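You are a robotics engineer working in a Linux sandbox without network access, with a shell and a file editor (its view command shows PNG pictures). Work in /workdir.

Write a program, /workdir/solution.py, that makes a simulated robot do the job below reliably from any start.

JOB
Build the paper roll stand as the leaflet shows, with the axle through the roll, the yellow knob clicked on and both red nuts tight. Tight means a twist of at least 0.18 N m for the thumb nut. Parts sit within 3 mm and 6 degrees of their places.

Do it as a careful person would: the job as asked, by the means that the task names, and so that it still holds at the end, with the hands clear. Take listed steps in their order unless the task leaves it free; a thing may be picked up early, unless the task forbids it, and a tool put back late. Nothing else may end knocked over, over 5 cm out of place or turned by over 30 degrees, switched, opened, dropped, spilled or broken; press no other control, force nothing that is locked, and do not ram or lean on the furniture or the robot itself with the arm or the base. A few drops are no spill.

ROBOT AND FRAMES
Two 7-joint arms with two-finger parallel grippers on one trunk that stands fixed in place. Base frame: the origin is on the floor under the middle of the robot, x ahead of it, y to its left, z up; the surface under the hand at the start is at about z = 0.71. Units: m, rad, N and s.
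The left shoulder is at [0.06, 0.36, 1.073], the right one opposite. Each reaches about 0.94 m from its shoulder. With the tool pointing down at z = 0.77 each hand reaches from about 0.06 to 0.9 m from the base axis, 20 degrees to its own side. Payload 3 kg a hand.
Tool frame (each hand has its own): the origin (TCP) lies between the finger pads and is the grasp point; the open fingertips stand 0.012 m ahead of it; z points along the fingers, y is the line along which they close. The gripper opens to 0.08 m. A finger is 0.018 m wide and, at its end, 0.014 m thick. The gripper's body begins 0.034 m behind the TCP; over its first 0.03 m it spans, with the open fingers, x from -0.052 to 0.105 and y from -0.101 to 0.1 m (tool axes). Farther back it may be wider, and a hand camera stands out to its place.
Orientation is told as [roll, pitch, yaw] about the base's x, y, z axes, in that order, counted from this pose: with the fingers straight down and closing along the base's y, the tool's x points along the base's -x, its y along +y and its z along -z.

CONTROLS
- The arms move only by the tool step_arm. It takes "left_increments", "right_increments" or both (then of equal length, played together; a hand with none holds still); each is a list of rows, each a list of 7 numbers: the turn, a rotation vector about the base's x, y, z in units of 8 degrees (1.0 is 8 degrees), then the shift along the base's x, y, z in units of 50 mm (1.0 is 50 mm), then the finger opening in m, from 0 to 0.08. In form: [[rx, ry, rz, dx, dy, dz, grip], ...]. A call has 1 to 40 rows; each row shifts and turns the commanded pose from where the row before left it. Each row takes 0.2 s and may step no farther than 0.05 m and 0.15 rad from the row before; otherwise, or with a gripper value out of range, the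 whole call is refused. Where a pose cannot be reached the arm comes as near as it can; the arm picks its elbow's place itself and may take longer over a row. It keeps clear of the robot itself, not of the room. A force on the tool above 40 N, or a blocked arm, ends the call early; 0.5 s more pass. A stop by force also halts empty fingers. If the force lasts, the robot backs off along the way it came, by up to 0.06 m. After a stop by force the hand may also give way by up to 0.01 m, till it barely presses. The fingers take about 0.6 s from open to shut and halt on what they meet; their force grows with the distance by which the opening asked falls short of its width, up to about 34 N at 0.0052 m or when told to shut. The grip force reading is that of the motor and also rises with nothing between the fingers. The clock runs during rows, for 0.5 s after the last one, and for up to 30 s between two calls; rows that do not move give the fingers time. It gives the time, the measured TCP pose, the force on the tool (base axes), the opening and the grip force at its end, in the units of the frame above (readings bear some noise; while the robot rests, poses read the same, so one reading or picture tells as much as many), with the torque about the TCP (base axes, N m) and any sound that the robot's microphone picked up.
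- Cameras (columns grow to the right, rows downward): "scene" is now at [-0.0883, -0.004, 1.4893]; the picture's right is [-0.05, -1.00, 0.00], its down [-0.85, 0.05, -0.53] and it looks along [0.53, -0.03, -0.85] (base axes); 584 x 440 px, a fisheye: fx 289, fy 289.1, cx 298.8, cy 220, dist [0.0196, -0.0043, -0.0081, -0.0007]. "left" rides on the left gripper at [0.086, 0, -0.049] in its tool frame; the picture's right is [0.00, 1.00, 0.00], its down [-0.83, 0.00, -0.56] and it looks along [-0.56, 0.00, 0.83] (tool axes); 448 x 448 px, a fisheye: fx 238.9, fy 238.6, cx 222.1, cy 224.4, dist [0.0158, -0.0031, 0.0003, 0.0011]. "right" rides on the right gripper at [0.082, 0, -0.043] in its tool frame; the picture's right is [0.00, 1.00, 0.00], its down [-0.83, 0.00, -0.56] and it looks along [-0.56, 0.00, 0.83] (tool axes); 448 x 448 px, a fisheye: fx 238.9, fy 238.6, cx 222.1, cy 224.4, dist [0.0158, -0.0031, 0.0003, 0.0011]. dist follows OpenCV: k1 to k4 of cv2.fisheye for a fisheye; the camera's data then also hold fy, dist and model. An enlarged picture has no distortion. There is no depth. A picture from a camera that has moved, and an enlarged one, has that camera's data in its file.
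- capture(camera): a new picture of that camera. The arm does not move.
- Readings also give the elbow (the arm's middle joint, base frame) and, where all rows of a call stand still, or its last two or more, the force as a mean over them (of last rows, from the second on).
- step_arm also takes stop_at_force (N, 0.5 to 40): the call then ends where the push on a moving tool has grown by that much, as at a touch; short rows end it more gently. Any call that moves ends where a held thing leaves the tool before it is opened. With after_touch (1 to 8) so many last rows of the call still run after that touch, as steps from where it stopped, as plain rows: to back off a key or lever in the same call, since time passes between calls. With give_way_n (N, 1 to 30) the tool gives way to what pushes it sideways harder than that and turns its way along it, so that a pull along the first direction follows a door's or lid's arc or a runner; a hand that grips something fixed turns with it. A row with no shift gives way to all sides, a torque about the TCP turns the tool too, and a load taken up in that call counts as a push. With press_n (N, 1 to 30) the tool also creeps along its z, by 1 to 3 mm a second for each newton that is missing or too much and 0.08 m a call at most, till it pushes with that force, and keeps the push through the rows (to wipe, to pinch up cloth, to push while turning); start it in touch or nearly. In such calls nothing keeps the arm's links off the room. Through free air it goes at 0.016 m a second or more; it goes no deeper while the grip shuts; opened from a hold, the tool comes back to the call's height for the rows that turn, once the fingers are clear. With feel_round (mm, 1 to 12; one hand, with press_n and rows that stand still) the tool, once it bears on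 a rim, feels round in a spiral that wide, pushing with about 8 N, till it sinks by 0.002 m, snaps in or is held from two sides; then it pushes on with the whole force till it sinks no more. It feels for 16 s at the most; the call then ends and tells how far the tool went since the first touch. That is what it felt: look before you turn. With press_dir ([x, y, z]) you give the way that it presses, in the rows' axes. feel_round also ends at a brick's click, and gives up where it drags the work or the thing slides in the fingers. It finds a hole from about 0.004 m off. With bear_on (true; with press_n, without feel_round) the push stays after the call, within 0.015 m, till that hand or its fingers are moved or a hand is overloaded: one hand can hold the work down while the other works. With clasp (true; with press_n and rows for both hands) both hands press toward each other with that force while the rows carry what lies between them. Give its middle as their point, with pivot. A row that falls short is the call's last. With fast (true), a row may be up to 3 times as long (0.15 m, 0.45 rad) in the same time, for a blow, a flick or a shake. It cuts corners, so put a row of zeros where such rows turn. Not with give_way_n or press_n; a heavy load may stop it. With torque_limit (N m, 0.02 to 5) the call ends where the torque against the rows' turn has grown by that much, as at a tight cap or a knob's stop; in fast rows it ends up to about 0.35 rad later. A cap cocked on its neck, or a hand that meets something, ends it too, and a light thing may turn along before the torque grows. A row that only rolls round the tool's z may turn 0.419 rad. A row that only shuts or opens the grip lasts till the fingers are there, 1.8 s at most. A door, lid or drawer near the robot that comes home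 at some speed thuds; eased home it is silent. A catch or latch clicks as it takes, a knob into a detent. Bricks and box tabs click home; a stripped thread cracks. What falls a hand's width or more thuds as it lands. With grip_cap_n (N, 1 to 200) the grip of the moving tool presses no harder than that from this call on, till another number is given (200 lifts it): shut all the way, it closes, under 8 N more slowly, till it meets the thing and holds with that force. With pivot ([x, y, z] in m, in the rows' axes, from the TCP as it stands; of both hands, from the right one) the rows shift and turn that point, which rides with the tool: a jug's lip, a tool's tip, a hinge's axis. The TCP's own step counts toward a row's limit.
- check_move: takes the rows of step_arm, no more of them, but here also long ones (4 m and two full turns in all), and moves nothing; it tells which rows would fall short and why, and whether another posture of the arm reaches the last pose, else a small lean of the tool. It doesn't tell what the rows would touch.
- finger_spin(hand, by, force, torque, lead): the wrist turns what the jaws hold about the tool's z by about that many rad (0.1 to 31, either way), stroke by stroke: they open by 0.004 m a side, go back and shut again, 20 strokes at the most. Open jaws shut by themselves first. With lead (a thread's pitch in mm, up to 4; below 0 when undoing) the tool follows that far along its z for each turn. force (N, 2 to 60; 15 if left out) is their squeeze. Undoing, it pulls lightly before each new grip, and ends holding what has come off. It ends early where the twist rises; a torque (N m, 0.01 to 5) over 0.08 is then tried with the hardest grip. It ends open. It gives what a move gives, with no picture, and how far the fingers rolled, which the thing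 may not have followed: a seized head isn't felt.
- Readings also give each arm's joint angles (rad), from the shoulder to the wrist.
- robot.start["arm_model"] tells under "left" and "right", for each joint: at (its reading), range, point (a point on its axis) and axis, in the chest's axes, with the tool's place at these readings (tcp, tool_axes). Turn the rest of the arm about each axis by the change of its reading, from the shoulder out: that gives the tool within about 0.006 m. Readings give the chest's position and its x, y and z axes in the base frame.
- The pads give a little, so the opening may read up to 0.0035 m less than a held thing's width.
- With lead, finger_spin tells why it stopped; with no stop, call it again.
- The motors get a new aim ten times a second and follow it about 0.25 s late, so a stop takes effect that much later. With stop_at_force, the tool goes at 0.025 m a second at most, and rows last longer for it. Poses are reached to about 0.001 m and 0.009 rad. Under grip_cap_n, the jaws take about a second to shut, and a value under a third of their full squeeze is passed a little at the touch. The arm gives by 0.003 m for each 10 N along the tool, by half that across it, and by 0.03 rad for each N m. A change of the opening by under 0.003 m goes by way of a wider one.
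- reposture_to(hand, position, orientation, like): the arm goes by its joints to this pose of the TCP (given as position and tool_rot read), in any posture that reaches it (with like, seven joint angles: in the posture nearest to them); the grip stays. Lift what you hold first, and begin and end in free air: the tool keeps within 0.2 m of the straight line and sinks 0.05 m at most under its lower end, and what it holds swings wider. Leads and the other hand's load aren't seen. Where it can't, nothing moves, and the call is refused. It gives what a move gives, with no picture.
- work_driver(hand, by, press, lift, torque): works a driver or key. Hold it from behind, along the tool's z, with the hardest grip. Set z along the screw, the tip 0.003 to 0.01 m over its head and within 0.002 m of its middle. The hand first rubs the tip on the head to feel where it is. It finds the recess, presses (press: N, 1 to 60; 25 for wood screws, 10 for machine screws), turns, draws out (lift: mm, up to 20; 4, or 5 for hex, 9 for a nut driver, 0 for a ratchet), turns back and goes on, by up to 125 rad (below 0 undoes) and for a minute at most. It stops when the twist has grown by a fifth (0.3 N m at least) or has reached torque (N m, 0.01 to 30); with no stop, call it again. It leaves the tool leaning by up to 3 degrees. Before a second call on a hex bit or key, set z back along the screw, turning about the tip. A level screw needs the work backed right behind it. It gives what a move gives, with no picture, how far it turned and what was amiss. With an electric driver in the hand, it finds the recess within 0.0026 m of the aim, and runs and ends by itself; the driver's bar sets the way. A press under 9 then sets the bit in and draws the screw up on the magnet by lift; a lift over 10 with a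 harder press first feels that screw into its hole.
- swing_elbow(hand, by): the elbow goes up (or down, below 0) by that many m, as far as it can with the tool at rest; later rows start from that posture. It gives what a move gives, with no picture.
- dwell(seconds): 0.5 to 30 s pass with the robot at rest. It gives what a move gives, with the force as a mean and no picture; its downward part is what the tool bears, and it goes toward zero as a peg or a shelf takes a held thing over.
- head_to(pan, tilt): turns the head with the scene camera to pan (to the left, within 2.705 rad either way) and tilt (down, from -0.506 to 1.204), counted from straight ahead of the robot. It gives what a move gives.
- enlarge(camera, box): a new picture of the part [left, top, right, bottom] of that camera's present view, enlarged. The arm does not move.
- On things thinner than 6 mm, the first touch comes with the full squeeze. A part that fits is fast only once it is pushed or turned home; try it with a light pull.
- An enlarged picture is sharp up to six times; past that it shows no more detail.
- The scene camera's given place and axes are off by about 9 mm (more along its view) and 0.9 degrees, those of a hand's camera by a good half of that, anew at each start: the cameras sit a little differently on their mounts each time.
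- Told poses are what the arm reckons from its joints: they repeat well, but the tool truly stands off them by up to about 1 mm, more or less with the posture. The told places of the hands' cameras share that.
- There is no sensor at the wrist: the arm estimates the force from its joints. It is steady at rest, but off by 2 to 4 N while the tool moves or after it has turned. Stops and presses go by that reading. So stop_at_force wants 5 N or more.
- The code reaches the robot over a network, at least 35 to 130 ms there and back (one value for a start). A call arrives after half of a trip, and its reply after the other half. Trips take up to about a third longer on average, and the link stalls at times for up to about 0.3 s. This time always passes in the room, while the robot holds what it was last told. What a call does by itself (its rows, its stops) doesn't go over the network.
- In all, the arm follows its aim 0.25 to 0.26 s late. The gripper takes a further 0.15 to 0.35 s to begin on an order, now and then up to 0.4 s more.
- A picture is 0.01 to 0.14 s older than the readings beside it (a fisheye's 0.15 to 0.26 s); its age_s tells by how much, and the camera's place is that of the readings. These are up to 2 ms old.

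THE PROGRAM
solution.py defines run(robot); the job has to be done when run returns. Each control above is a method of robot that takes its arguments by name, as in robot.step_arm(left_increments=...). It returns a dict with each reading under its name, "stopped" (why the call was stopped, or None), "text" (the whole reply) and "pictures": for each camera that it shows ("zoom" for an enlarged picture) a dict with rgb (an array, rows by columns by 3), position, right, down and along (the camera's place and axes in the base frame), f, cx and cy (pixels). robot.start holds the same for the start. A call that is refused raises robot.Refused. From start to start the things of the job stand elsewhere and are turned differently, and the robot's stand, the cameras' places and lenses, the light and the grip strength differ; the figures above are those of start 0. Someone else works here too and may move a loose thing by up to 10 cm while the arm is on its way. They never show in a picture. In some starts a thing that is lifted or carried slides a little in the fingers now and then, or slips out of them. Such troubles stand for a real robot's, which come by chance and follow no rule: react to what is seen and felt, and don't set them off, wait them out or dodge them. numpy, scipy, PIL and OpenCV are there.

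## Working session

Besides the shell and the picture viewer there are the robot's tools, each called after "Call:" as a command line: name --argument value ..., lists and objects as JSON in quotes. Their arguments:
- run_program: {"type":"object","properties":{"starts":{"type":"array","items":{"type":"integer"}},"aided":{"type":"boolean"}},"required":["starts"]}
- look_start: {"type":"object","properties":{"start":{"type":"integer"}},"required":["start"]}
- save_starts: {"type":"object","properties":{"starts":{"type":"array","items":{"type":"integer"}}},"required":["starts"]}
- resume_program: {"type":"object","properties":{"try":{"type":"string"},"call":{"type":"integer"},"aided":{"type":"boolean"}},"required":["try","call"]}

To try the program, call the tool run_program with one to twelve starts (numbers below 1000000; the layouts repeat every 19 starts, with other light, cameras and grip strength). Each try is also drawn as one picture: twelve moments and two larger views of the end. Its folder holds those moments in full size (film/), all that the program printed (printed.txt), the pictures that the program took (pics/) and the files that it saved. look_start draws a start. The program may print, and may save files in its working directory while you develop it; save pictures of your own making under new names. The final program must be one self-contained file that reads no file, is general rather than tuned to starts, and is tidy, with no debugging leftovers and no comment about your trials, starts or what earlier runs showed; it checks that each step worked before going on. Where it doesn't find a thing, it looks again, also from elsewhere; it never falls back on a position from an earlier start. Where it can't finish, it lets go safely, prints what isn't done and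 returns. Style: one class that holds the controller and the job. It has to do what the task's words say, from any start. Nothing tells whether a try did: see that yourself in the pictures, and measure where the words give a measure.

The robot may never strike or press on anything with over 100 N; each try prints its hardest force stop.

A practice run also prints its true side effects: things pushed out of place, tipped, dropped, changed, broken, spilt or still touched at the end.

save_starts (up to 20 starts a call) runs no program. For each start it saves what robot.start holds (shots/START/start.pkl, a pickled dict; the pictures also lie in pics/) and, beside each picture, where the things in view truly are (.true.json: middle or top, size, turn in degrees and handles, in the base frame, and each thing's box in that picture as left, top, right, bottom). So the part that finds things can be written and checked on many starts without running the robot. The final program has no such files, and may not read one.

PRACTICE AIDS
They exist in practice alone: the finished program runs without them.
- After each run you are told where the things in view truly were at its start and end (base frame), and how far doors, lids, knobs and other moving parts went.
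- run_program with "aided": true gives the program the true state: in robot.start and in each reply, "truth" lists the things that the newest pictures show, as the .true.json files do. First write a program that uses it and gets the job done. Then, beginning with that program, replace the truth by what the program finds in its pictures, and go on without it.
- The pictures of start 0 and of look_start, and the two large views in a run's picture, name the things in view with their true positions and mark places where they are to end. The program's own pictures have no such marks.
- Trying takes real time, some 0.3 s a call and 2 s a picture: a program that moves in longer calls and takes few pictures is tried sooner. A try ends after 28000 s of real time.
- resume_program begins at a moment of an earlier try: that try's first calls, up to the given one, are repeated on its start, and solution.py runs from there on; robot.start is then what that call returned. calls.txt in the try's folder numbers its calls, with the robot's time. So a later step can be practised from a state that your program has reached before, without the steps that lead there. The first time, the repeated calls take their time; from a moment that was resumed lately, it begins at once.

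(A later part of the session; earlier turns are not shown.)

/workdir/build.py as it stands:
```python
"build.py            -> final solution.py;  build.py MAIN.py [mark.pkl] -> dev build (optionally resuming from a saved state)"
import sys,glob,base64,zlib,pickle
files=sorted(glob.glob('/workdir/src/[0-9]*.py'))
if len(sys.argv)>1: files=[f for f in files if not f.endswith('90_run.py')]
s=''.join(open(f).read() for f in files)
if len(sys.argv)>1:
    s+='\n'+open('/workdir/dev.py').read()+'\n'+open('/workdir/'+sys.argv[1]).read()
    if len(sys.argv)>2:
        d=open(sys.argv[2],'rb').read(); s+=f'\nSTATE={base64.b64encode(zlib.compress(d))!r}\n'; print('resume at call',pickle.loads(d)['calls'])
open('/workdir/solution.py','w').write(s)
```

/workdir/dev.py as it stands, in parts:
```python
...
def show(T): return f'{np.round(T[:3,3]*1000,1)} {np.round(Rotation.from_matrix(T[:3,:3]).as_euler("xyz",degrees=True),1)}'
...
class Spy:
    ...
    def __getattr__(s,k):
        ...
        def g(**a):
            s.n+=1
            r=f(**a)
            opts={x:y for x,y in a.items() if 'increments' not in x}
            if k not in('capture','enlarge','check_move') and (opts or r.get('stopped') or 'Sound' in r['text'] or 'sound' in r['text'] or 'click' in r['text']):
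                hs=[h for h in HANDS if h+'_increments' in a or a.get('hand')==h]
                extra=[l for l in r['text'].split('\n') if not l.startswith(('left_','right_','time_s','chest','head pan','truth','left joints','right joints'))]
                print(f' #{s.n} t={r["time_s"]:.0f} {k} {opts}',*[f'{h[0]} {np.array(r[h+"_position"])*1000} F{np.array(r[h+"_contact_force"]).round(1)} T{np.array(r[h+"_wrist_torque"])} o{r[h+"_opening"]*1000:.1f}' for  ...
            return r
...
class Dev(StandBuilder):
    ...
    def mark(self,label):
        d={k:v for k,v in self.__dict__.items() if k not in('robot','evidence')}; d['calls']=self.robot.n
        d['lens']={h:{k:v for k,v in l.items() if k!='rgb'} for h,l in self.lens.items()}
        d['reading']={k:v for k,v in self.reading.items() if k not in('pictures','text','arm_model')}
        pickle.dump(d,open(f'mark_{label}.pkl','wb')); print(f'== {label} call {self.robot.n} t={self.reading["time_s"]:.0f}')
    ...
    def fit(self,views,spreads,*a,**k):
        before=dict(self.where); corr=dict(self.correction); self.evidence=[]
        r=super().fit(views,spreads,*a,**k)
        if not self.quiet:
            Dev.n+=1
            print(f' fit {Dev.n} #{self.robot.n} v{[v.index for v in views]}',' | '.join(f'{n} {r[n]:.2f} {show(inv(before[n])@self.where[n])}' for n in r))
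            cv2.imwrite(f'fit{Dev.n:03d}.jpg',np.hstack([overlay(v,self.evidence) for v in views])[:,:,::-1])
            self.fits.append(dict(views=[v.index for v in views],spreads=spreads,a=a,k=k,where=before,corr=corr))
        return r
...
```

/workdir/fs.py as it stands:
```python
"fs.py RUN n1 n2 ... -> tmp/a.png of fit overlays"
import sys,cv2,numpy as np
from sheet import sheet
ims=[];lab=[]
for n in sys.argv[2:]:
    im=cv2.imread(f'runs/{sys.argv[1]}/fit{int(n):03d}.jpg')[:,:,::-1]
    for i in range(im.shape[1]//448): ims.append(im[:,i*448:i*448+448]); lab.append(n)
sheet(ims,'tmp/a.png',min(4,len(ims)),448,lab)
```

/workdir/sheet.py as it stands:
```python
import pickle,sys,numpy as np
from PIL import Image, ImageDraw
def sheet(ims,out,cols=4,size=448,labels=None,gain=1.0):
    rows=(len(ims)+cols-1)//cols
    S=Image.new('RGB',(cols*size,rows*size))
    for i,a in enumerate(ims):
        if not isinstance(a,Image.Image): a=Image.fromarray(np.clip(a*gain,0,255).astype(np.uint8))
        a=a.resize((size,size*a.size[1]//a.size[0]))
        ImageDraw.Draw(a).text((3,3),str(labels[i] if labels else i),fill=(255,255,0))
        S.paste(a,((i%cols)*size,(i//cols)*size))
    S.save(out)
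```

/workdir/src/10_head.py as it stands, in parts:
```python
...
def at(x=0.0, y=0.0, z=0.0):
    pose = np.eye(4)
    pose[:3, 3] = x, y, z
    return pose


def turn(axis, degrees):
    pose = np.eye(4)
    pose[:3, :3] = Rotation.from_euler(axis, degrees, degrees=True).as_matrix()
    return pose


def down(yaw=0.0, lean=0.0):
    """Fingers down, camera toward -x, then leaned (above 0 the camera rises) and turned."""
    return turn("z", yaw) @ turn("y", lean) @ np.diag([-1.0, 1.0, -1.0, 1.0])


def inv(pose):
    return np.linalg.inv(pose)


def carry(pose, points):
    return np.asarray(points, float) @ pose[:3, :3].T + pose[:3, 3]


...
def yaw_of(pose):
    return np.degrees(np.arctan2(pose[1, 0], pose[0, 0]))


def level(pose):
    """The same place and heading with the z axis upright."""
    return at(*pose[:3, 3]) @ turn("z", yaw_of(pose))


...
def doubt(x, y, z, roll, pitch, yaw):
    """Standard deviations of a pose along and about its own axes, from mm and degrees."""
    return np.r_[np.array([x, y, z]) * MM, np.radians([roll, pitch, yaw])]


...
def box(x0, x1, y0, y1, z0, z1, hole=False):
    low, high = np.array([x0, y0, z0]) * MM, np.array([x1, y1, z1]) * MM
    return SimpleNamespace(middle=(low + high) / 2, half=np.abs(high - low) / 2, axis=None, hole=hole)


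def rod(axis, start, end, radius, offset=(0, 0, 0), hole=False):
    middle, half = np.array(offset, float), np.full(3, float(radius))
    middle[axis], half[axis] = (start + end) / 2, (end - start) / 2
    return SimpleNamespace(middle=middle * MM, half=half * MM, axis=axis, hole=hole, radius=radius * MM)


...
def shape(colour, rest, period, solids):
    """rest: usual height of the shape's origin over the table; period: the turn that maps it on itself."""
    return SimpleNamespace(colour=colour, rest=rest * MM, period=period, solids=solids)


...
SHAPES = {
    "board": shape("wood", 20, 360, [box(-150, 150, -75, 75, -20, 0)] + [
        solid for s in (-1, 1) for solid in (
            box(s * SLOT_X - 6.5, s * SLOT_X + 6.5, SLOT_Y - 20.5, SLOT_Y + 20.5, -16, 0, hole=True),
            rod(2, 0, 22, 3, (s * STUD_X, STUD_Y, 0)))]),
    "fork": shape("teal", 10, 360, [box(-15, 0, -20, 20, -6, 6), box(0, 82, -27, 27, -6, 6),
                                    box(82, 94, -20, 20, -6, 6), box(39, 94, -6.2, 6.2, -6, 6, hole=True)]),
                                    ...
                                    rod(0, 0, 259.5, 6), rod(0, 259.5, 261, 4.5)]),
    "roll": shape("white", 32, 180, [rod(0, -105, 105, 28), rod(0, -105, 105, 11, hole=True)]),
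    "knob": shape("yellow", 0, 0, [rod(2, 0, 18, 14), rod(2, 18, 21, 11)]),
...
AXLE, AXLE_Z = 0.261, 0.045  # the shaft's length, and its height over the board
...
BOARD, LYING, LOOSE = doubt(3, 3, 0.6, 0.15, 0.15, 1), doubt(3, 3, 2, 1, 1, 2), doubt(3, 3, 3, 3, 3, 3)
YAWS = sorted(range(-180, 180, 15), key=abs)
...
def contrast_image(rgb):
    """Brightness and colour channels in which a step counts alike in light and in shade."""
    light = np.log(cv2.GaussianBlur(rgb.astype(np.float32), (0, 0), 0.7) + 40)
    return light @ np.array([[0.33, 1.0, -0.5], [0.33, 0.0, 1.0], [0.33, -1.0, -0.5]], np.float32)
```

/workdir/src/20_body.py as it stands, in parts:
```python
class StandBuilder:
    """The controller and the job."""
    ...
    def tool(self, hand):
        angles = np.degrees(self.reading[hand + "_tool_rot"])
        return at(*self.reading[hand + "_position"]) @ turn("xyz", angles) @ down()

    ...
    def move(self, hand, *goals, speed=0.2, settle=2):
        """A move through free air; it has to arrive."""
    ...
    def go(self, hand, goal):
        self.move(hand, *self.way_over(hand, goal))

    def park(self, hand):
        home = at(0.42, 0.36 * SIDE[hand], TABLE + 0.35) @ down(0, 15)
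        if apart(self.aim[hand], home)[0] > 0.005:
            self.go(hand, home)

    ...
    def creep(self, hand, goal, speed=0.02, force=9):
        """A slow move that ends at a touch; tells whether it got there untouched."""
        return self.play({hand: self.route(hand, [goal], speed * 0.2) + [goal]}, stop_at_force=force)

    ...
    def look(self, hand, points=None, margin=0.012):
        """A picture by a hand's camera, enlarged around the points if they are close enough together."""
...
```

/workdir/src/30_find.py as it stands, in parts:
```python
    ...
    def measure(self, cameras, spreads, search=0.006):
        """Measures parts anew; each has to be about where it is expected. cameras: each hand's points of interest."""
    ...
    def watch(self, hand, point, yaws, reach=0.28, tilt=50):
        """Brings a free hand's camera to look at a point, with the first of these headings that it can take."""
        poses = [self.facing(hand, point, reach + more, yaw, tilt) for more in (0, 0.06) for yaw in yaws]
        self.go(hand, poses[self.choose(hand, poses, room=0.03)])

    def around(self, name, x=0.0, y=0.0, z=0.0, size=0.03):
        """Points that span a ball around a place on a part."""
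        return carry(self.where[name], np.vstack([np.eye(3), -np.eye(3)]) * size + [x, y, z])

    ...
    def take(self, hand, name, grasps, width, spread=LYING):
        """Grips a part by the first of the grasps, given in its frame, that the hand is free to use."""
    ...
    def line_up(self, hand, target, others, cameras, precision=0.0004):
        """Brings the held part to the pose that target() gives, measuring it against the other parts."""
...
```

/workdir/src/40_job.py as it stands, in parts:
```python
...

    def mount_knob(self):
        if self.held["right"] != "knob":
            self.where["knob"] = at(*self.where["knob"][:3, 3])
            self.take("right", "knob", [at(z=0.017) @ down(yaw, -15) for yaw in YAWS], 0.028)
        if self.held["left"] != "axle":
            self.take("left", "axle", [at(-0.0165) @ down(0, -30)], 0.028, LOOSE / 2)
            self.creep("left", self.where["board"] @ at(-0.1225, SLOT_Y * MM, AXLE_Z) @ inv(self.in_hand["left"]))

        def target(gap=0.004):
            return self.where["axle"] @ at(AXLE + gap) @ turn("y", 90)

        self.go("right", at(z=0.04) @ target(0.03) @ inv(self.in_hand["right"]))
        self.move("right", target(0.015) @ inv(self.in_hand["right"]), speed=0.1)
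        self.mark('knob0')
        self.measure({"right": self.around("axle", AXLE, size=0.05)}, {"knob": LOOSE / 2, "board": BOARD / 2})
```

View /workdir/tmp/a.png

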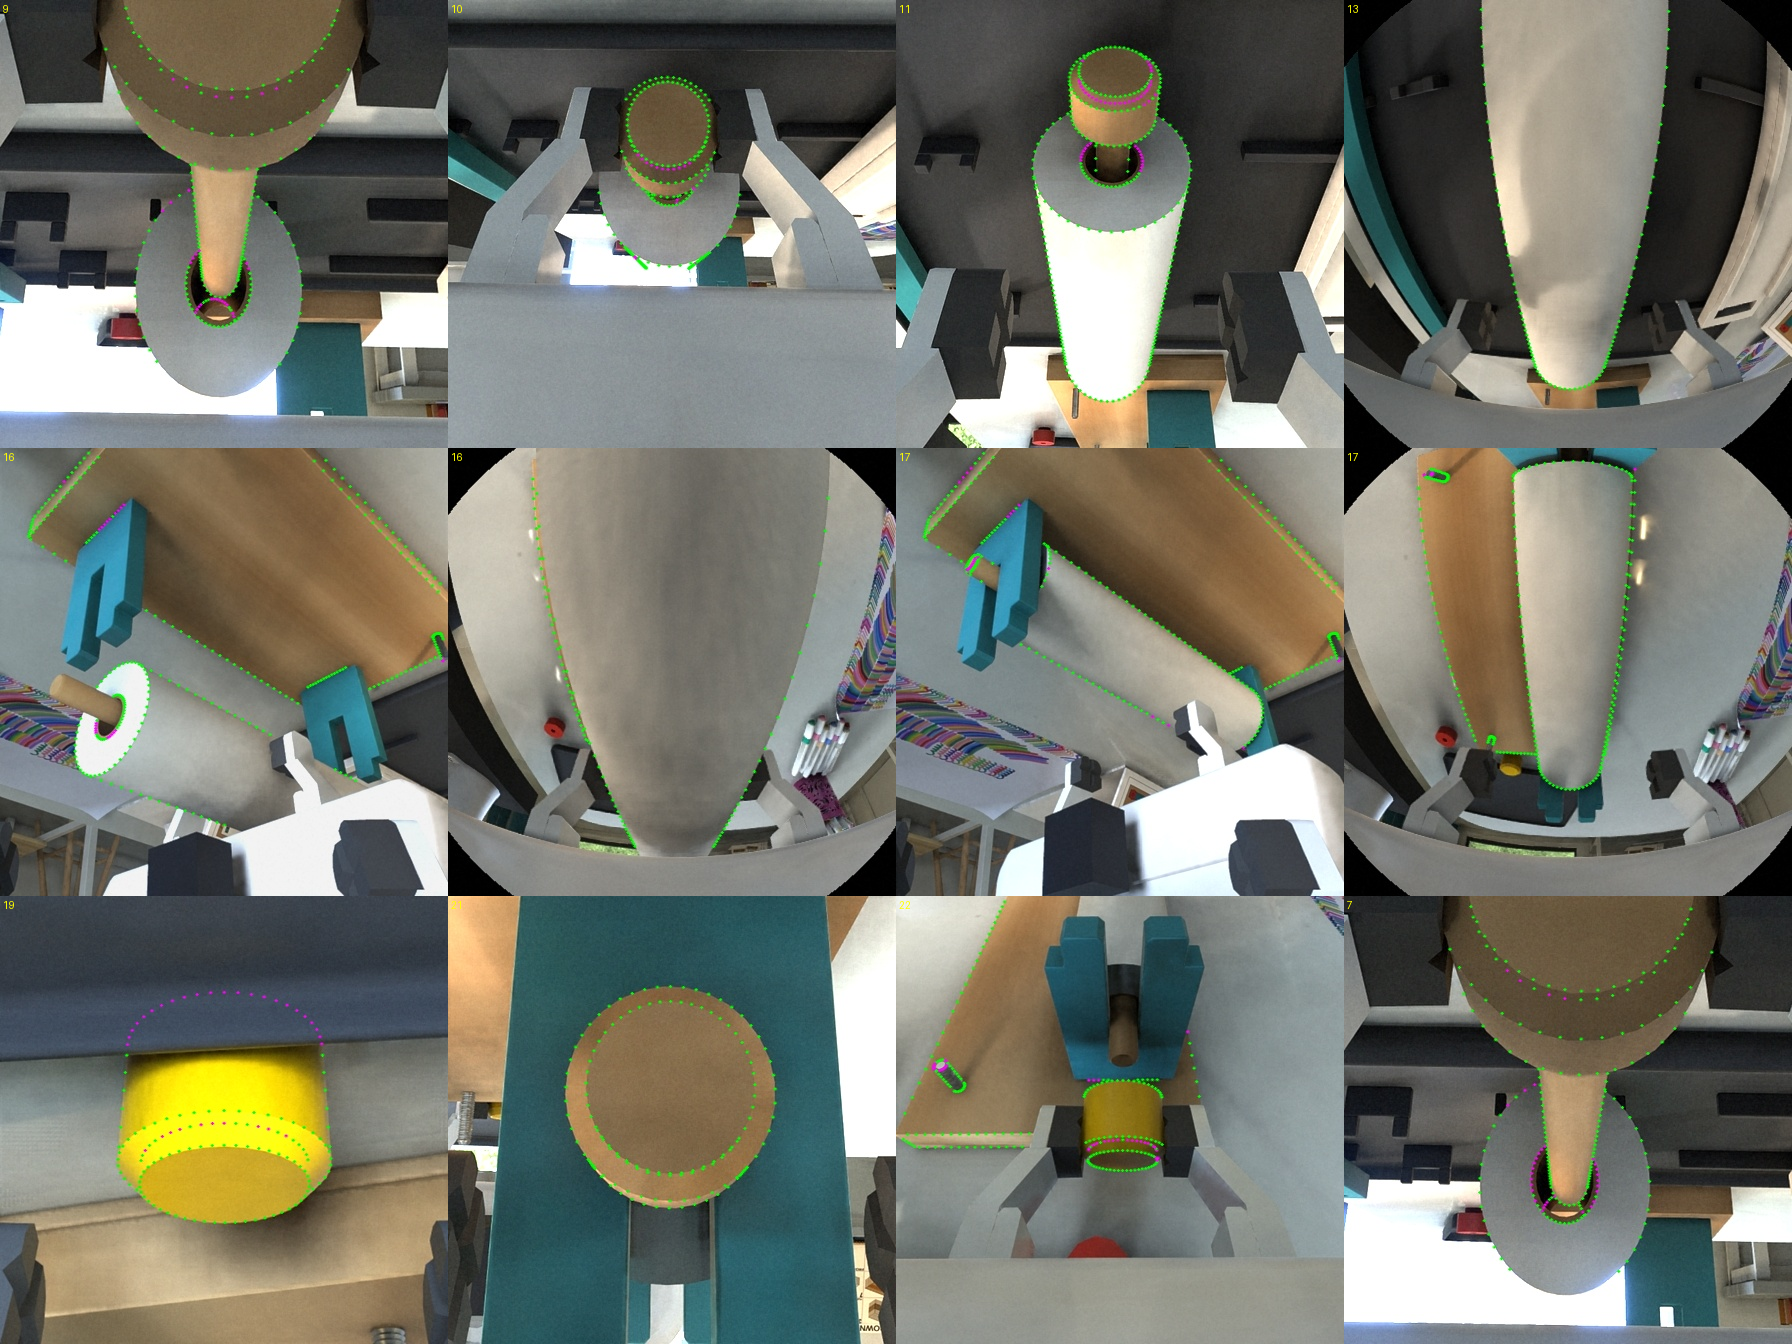

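```bash
cd /workdir && cat > off.py <<'EOF'
"offline helpers: load source + logs"
import glob,pickle,json,sys,types
exec(''.join(open(f).read() for f in sorted(glob.glob('/workdir/src/[0-9]*.py')))+'\n'+open('/workdir/dev.py').read())
from sheet import sheet
START=pickle.load(open('/workdir/shots/0/start.pkl','rb'))
def load(path):
    l=pickle.load(open(path+'/log.pkl','rb'))
    for v in l['views']:
        if v.rgb.ndim<3: v.rgb=cv2.imdecode(v.rgb,1)
        v.contrast=contrast_image(v.rgb)
    s=StandBuilder(types.SimpleNamespace(start=START))
    return s,l
def refit(s,l,n,spreads=None):
    f=l['fits'][n-1]; s.where=dict(f['where']); s.correction=dict(f['corr']); s.mounted=dict(f.get('mounted',{}))
    return s.fit([l['views'][i] for i in f['views']],spreads or f['spreads'],*f['a'],**f['k'])
def truth(n):
    T={}
    for c in ('left','right','scene'):
        cur=json.load(open(f'/workdir/shots/{n%19}/pics/000_{c}.true.json'))['things']
        for t in cur: T[(t['name'],tuple(t['centre']))]=t
    return list(T.values())
def tune(name,make,p,cases,steps=(.6,.3,.15)):
    "coordinate descent on shape parameters; cases = [(run,[fit numbers])]"
    L=[(load('runs/'+r),ns) for r,ns in cases]
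    def score(p):
        SHAPES[name].solids=make(**p); tot=0
        for (s,l),ns in L:
            for n in ns:
                refit(s,l,n)
                for e in s.evidence:
                    if e.name.startswith(name): tot+=(e.strength*np.exp(-.5*(e.places/np.maximum(1,.00025*e.scale)[:,None])**2)).max(1)@e.length/e.length.sum()
        return tot
    best=score(p); print(name,round(best,3),p)
    for st in steps:
        for k in p:
            for sg in (1,-1):
                moved=False
                while (sc:=score(q:={**p,k:round(p[k]+sg*st,2)}))>best: best,p,moved=sc,q,True
                if moved: break
        print(name,round(best,3),p)
EOF
sed -i 's/where=before,corr=corr))/where=before,corr=corr,mounted=dict(self.mounted)))/' dev.py
cat > o4.py <<'EOF'
exec(open('off.py').read())
tune('fork',lambda t,tw,bw,bl,pl,pw,sl,sw,h:[box(-t,0,-tw,tw,-h,h),box(0,bl,-bw,bw,-h,h),box(bl,pl,-pw,pw,-h,h),box(sl,pl,-sw,sw,-h,h,hole=True)],
     dict(t=15,tw=20,bw=27,bl=82,pl=94,pw=20,sl=39,sw=6.2,h=6),[('007_start0',[2,3,4,9]),('008_start0',[15,16,19])],(.5,.25))
tune('axle',lambda hl,cr,cl,r,sr,L,tr:[rod(0,-hl,-cl,cr),rod(0,-cl,0,r),rod(0,0,L-2,sr),rod(0,L-2,L,tr)],dict(hl=20,cr=11,cl=17,r=14,sr=6,L=261,tr=4),[('010_start0',[2,3,9,11,21]),('008_start0',[20,21])],(.5,.25))
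tune('knob',lambda r,h,c,cr:[rod(2,0,c,r),rod(2,c,h,cr)],dict(r=14,h=21,c=18,cr=11),[('010_start0',[18,19,22])],(.5,.25))
EOF
time python3 o4.py
```

```text
fork 3.942 {'t': 15, 'tw': 20, 'bw': 27, 'bl': 82, 'pl': 94, 'pw': 20, 'sl': 39, 'sw': 6.2, 'h': 6}
fork 3.97 {'t': 14.5, 'tw': 20, 'bw': 27, 'bl': 82, 'pl': 93.5, 'pw': 20, 'sl': 39, 'sw': 6.2, 'h': 6}
fork 4.222 {'t': 14.75, 'tw': 20, 'bw': 27, 'bl': 81.5, 'pl': 93.5, 'pw': 20, 'sl': 39, 'sw': 6.45, 'h': 5.75}
axle 4.271 {'hl': 20, 'cr': 11, 'cl': 17, 'r': 14, 'sr': 6, 'L': 261, 'tr': 4}
axle 4.271 {'hl': 20, 'cr': 11, 'cl': 17, 'r': 14, 'sr': 6, 'L': 262.0, 'tr': 4}
axle 4.336 {'hl': 20, 'cr': 11, 'cl': 16.75, 'r': 14, 'sr': 6.25, 'L': 262.0, 'tr': 4}
knob 1.152 {'r': 14, 'h': 21, 'c': 18, 'cr': 11}
knob 1.152 {'r': 14, 'h': 21, 'c': 18, 'cr': 11}
knob 1.188 {'r': 14, 'h': 21.25, 'c': 18.25, 'cr': 11}
real	0m21.115s
user	0m39.964s
sys	0m1.351s
```

```bash
cd /workdir && python3 - <<'EOF'
h=open('src/10_head.py').read()
old=h[h.index('    "fork": shape'):h.index('    "roll": shape')]
h=h.replace(old,'''    "fork": shape("teal", 10, 360, [box(-14.8, 0, -20, 20, -5.9, 5.9), box(0, 81.8, -27, 27, -5.9, 5.9),
                                    box(81.8, 93.7, -20, 20, -5.9, 5.9), box(39, 94, -6.5, 6.5, -6, 6, hole=True)]),
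    "axle": shape("wood", 19, 360, [rod(0, -20, -17, 11), rod(0, -17, 0, 14), rod(0, 0, 259, 6), rod(0, 259, 261, 4)]),
''')
open('src/10_head.py','w').write(h)
j=open('src/40_job.py').read()
old=j[j.index('    def mount_knob('):]
new='''    def mount_knob(self):
        if self.held["right"] != "knob":
            self.where["knob"] = at(*self.where["knob"][:3, 3])
            self.take("right", "knob", [at(z=0.017) @ down(yaw, -15) for yaw in YAWS], 0.028)

        def target(gap=0.01):
            return level(self.where["axle"]) @ at(AXLE + gap) @ turn("y", 90)

        self.go("right", at(z=0.04) @ target(0.03) @ inv(self.in_hand["right"]))
        self.move("right", target(0.02) @ inv(self.in_hand["right"]), speed=0.1)
        facing = yaw_of(self.where["board"]) + 90
        self.watch("left", target()[:3, 3], [facing, facing - 10, facing + 10], 0.27, 58)
        tip = self.around("axle", AXLE + 0.012, size=0.035)
        self.measure({"right": None, "left": tip}, {"knob": LOOSE, "board": BOARD})
        self.line_up("right", target, {"axle": doubt(2, 0.7, 0.7, 0.1, 0.1, 0.1)}, {"right": tip, "left": tip})
        self.mark('knob0')
        self.take("left", "axle", [at(-0.0165) @ down(0, -30)], 0.028, doubt(2, 0.5, 0.5, 0.1, 0.1, 0.1))
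        head = carry(inv(self.where["board"]), self.where["axle"][:3, 3])[0]
        along = self.where["board"][:3, 0]
        self.creep("left", at(*along * (-0.1215 - head)) @ self.aim["left"])
        self.mark('knob1')
        for i in range(14):
            self.creep("right", at(*along * -0.002) @ self.aim["right"], 0.005, 30)
            print(i, self.tool('left')[:3,3]*1000, self.reading['left_contact_force'])
        self.look("right", tip)
'''
j=j.replace(old,new)
open('src/40_job.py','w').write(j)
EOF
cat > t.py <<'EOF'
def main(s):
    s.mount_knob(); s.mark('knob')
EOF
python3 build.py t.py runs/010_start0/mark_roll.pkl
```

```text
resume at call 169
```

Call:
resume_program --try "010_start0" --call 169

```text
start 0: the program ran to its end; ended at 290 s after 11 calls; force stops 0; side effects: roll knob is still touched; picture: runs/011_start0/film.png
truly, at the start (base frame, m): roll stand board middle [0.476, -0.011, 0.731], turned -7.0 degrees; forked side piece middle [0.452, -0.285, 0.72], turned -62.0 degrees; forked side piece middle [0.441, -0.374, 0.72], turned -62.0 degrees; wooden axle middle [0.359, 0.353, 0.729], turned 179.0 degrees; drawing paper roll middle [0.427, 0.353, 0.742], turned 179.0 degrees; pen ledge middle [0.556, 0.392, 0.729], turned 95.0 degrees; paper clamp bar middle [0.309, 0.355, 0.726], turned -91.0 degrees; thumb nut middle [0.34, -0.158, 0.718], turned 0.0 degrees; thumb nut middle [0.489, -0.214, 0.718], turned -143.0 degrees; axle knob middle [0.421, -0.204, 0.72], turned 9.0 degrees; pine green marker cap middle [0.737, -0.291, 0.826], turned -74.0 degrees; small black parts tray middle [0.408, -0.324, 0.715], turned -99.0 degrees; emerald green marker cap middle [0.683, -0.147, 0.716], turned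 -77.0 degrees; salmon marker cap middle [0.749, -0.28, 0.829], turned -101.0 degrees; rose pink marker cap middle [0.697, -0.139, 0.716], turned -79.0 degrees; yellow marker cap middle [0.762, -0.272, 0.825], turned -96.0 degrees
truly, at the end (base frame, m): roll stand board middle [0.455, -0.011, 0.731], turned -87.0 degrees; forked side piece middle [0.496, -0.125, 0.769], turned 92.0 degrees; forked side piece middle [0.485, 0.105, 0.769], turned 92.0 degrees; wooden axle middle [0.49, -0.004, 0.775], turned 3.0 degrees; drawing paper roll middle [0.49, -0.01, 0.771], turned -177.0 degrees; pen ledge middle [0.556, 0.392, 0.729], turned 95.0 degrees; paper clamp bar middle [0.31, 0.355, 0.726], turned -91.0 degrees; thumb nut middle [0.34, -0.158, 0.718], turned 0.0 degrees; thumb nut middle [0.489, -0.214, 0.718], turned -143.0 degrees; axle knob middle [0.46, -0.19, 0.898], turned -73.0 degrees; small black parts tray middle [0.409, -0.324, 0.715], turned -99.0 degrees; emerald green marker cap middle [0.683, -0.147, 0.716], turned -77.0 degrees; rose pink marker cap middle [0.697, -0.139, 0.716], turned -79.0 degrees; peach marker cap middle [0.714, -0.158, 0.716], turned -77.0 degrees; cornflower blue marker cap middle [0.726, -0.153, 0.716], turned -142.0 degrees; emerald green marker middle [0.695, -0.201, 0.716], turned -79.0 degrees
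 fit 1 #174 v[0] knob 0.69 [ 1.1  2.3 -1.1] [ 0.5 -0.1 -0. ]
 fit 2 #176 v[1] knob 0.66 [ 0.   0.4 -0.1] [-0.  -0.2 -0. ]
 #178 t=282 step_arm {'stop_at_force': 9} r [ 421.2 -202.2  726.3] F[ 0.6  1.5 -0.7] T[ 0.04  0.06 -0.02] o46.0 
Traceback (most recent call last):
  File "solution.py", line 1106, in main
    s.mount_knob(); s.mark('knob')
    ~~~~~~~~~~~~^^
  File "solution.py", line 1024, in mount_knob
    self.go("right", at(z=0.04) @ target(0.03) @ inv(self.in_hand["right"]))
    ~~~~~~~^^^^^^^^^^^^^^^^^^^^^^^^^^^^^^^^^^^^^^^^^^^^^^^^^^^^^^^^^^^^^^^^^
  File "solution.py", line 449, in go
    self.move(hand, *self.way_over(hand, goal))
    ~~~~~~~~~^^^^^^^^^^^^^^^^^^^^^^^^^^^^^^^^^^
  File "solution.py", line 405, in move
    raise RuntimeError(f"the {hand} hand did not arrive ({self.reading['stopped'] or 'it fell short'})")
RuntimeError: the right hand did not arrive (it fell short)
```

```bash
cd /workdir && sed -i "s/or 'click' in r\['text'\]):/or 'click' in r['text'] or 'out of reach' in r['text']):/" dev.py && python3 - <<'EOF'
exec(open('/workdir/off.py').read())
for r in ('010_start0/mark_roll','010_start0/mark_knob0'):
    d=pickle.load(open(f'/workdir/runs/{r}.pkl','rb'))
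    print({k:show(v) for k,v in d['where'].items() if k in('axle','board')}, d['reading']['right_joint angles'], show(d['aim']['right']@down()))
EOF
cat runs/011_start0/calls.txt | tail -12; cat runs/011_start0/pics/*zoom.json | head -30 | tr -d '\n '
```

```text
{'board': '[455.6 -11.  729.6] [ -0.1  -0.1 -87.5]', 'axle': '[485.2 118.6 774.4] [ -0.3   1.8 -86.1]'} [-0.003, -0.398, 0.002, 2.473, 0.002, 1.332, -0.005] [ 420. -360. 1060.] [ 0. 15.  0.]
{'board': '[455.6 -11.  729.6] [ -0.1  -0.1 -87.5]', 'axle': '[485.2 113.4 773.7] [  0.    0.  -87.6]'} [0.309, 0.702, -0.297, 2.248, 1.59, 1.485, 0.222] [ 497.8 -179.9  773.7] [ -0.3  74.5 -87.8]
169 270.5 s step_arm
170 272.1 s step_arm
171 272.3 s check_move
172 276.5 s step_arm
173 277.7 s step_arm
174 277.8 s enlarge
175 279.5 s step_arm
176 279.5 s enlarge
177 280.3 s step_arm
178 282.5 s step_arm
179 284.1 s step_arm
180 290.1 s step_arm
{"position":[0.3923,-0.3089,0.8157],"right":[-0.9664,0.2569,-0.0023],"down":[0.1659,0.631,0.7578],"along":[0.1961,0.732,-0.6525],"f":1216.3,"cx":234.9,"cy":226.1,"age_s":0.229}{"position":[0.396,-0.2969,0.7722],"right":[-0.9664,0.257,-0.0006],"down":[0.1655,0.6244,0.7634],"along":[0.1966,0.7376,-0.646],"f":938.9,"cx":232.9,"cy":34.0,"age_s":0.236}
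```

```bash
cd /workdir && python3 - <<'EOF'
j=open('src/40_job.py').read()
j=j.replace('''    def mount_knob(self):
''','''    def mount_knob(self):
        self.park("left")
''')
open('src/40_job.py','w').write(j)
EOF
python3 build.py t.py runs/010_start0/mark_roll.pkl
```

```text
resume at call 169
```

Call:
resume_program --try "010_start0" --call 169

```text
start 0: the program ran to its end; ended at 307 s after 24 calls; force stops 0; side effects: roll knob is still touched; picture: runs/012_start0/film.png
truly, at the start (base frame, m): roll stand board middle [0.476, -0.011, 0.731], turned -7.0 degrees; forked side piece middle [0.452, -0.285, 0.72], turned -62.0 degrees; forked side piece middle [0.441, -0.374, 0.72], turned -62.0 degrees; wooden axle middle [0.359, 0.353, 0.729], turned 179.0 degrees; drawing paper roll middle [0.427, 0.353, 0.742], turned 179.0 degrees; pen ledge middle [0.556, 0.392, 0.729], turned 95.0 degrees; paper clamp bar middle [0.309, 0.355, 0.726], turned -91.0 degrees; thumb nut middle [0.34, -0.158, 0.718], turned 0.0 degrees; thumb nut middle [0.489, -0.214, 0.718], turned -143.0 degrees; axle knob middle [0.421, -0.204, 0.72], turned 9.0 degrees; pine green marker cap middle [0.737, -0.291, 0.826], turned -74.0 degrees; small black parts tray middle [0.408, -0.324, 0.715], turned -99.0 degrees; emerald green marker cap middle [0.683, -0.147, 0.716], turned -77.0 degrees; salmon marker cap middle [0.749, -0.28, 0.829], turned -101.0 degrees; rose pink marker cap middle [0.697, -0.139, 0.716], turned -79.0 degrees; yellow marker cap middle [0.762, -0.272, 0.825], turned -96.0 degrees
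truly, at the end (base frame, m): roll stand board middle [0.455, -0.011, 0.731], turned -87.0 degrees; forked side piece middle [0.496, -0.125, 0.769], turned 92.0 degrees; forked side piece middle [0.485, 0.105, 0.769], turned 92.0 degrees; wooden axle middle [0.49, -0.004, 0.775], turned 3.0 degrees; drawing paper roll middle [0.49, -0.01, 0.771], turned -177.0 degrees; pen ledge middle [0.556, 0.392, 0.729], turned 95.0 degrees; paper clamp bar middle [0.31, 0.355, 0.726], turned -91.0 degrees; thumb nut middle [0.34, -0.158, 0.718], turned 0.0 degrees; thumb nut middle [0.489, -0.214, 0.718], turned -143.0 degrees; axle knob middle [0.497, -0.164, 0.776], turned -176.0 degrees; small black parts tray middle [0.409, -0.324, 0.715], turned -99.0 degrees; emerald green marker cap middle [0.683, -0.147, 0.716], turned -77.0 degrees; rose pink marker cap middle [0.697, -0.139, 0.716], turned -79.0 degrees; emerald green marker middle [0.695, -0.201, 0.716], turned -79.0 degrees; rose pink marker middle [0.708, -0.193, 0.716], turned -77.0 degrees; peach marker cap middle [0.714, -0.158, 0.716], turned -77.0 degrees
 fit 1 #175 v[0] knob 0.69 [ 1.   2.7 -1.3] [0.6 0.  0. ]
 fit 2 #177 v[1] knob 0.65 [ 0.  -0.1  0.2] [-0. -0. -0.]
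 #179 t=287 step_arm {'stop_at_force': 9} r [ 420.7 -203.1  726.8] F[-1.9 -0.5 -0.1] T[ 0.01 -0.16 -0.15] o46.0 
 fit 3 #188 v[2, 3] knob 0.78 [-0.6  1.1  0. ] [ 2.2 -1.1 -0. ] | board 0.76 [-1.1  0.1 -0.3] [0.1 0.3 0.1]
 fit 4 #190 v[4, 5] knob 0.73 [-0.2 -0.  -0.3] [-0.4  0.2 -0. ] | axle 0.63 [1.7 0.1 0. ] [0. 0. 0.]
 fit 5 #193 v[6, 7] knob 0.72 [0.5 0.1 0.2] [ 0.1 -0.3 -0. ] | axle 0.41 [ 0.4 -0.1 -0.1] [0.  0.1 0. ]
 fit 6 #193 v[6, 7] knob 0.72 [0.6 0.2 0.2] [-0.  -0.2 -0. ] | axle 0.54 [ 0.1 -0.8  1.4] [0.  0.4 0.2]
Traceback (most recent call last):
  File "solution.py", line 1107, in main
    s.mount_knob(); s.mark('knob')
    ~~~~~~~~~~~~^^
  File "solution.py", line 1031, in mount_knob
    self.line_up("right", target, {"axle": doubt(2, 0.7, 0.7, 0.1, 0.1, 0.1)}, {"right": tip, "left": tip})
    ~~~~~~~~~~~~^^^^^^^^^^^^^^^^^^^^^^^^^^^^^^^^^^^^^^^^^^^^^^^^^^^^^^^^^^^^^^^^^^^^^^^^^^^^^^^^^^^^^^^^^^^
  File "solution.py", line 824, in line_up
    self.measure(cameras, {name: doubt(2, 2, 2, 2, 2, 2) / (1 + attempt), **others})
    ~~~~~~~~~~~~^^^^^^^^^^^^^^^^^^^^^^^^^^^^^^^^^^^^^^^^^^^^^^^^^^^^^^^^^^^^^^^^^^^^
  File "solution.py", line 779, in measure
    raise RuntimeError(f"the {min(shares, key=shares.get)} is not where it was")
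RuntimeError: the axle is not where it was
```

```bash
cd /workdir && head -c 3500 runs/012_start0/printed.txt
```

```text
 fit 1 #175 v[0] knob 0.69 [ 1.   2.7 -1.3] [0.6 0.  0. ]
 fit 2 #177 v[1] knob 0.65 [ 0.  -0.1  0.2] [-0. -0. -0.]
 #179 t=287 step_arm {'stop_at_force': 9} r [ 420.7 -203.1  726.8] F[-1.9 -0.5 -0.1] T[ 0.01 -0.16 -0.15] o46.0 
 fit 3 #188 v[2, 3] knob 0.78 [-0.6  1.1  0. ] [ 2.2 -1.1 -0. ] | board 0.76 [-1.1  0.1 -0.3] [0.1 0.3 0.1]
 fit 4 #190 v[4, 5] knob 0.73 [-0.2 -0.  -0.3] [-0.4  0.2 -0. ] | axle 0.63 [1.7 0.1 0. ] [0. 0. 0.]
 fit 5 #193 v[6, 7] knob 0.72 [0.5 0.1 0.2] [ 0.1 -0.3 -0. ] | axle 0.41 [ 0.4 -0.1 -0.1] [0.  0.1 0. ]
 fit 6 #193 v[6, 7] knob 0.72 [0.6 0.2 0.2] [-0.  -0.2 -0. ] | axle 0.54 [ 0.1 -0.8  1.4] [0.  0.4 0.2]
Traceback (most recent call last):
  File "solution.py", line 1107, in main
    s.mount_knob(); s.mark('knob')
    ~~~~~~~~~~~~^^
  File "solution.py", line 1031, in mount_knob
    self.line_up("right", target, {"axle": doubt(2, 0.7, 0.7, 0.1, 0.1, 0.1)}, {"right": tip, "left": tip})
    ~~~~~~~~~~~~^^^^^^^^^^^^^^^^^^^^^^^^^^^^^^^^^^^^^^^^^^^^^^^^^^^^^^^^^^^^^^^^^^^^^^^^^^^^^^^^^^^^^^^^^^^
  File "solution.py", line 824, in line_up
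    self.measure(cameras, {name: doubt(2, 2, 2, 2, 2, 2) / (1 + attempt), **others})
    ~~~~~~~~~~~~^^^^^^^^^^^^^^^^^^^^^^^^^^^^^^^^^^^^^^^^^^^^^^^^^^^^^^^^^^^^^^^^^^^^
  File "solution.py", line 779, in measure
    raise RuntimeError(f"the {min(shares, key=shares.get)} is not where it was")
RuntimeError: the axle is not where it was
```

```bash
cd /workdir && python3 fs.py 012_start0 3 4 5 6
```

```text
(no output)
```

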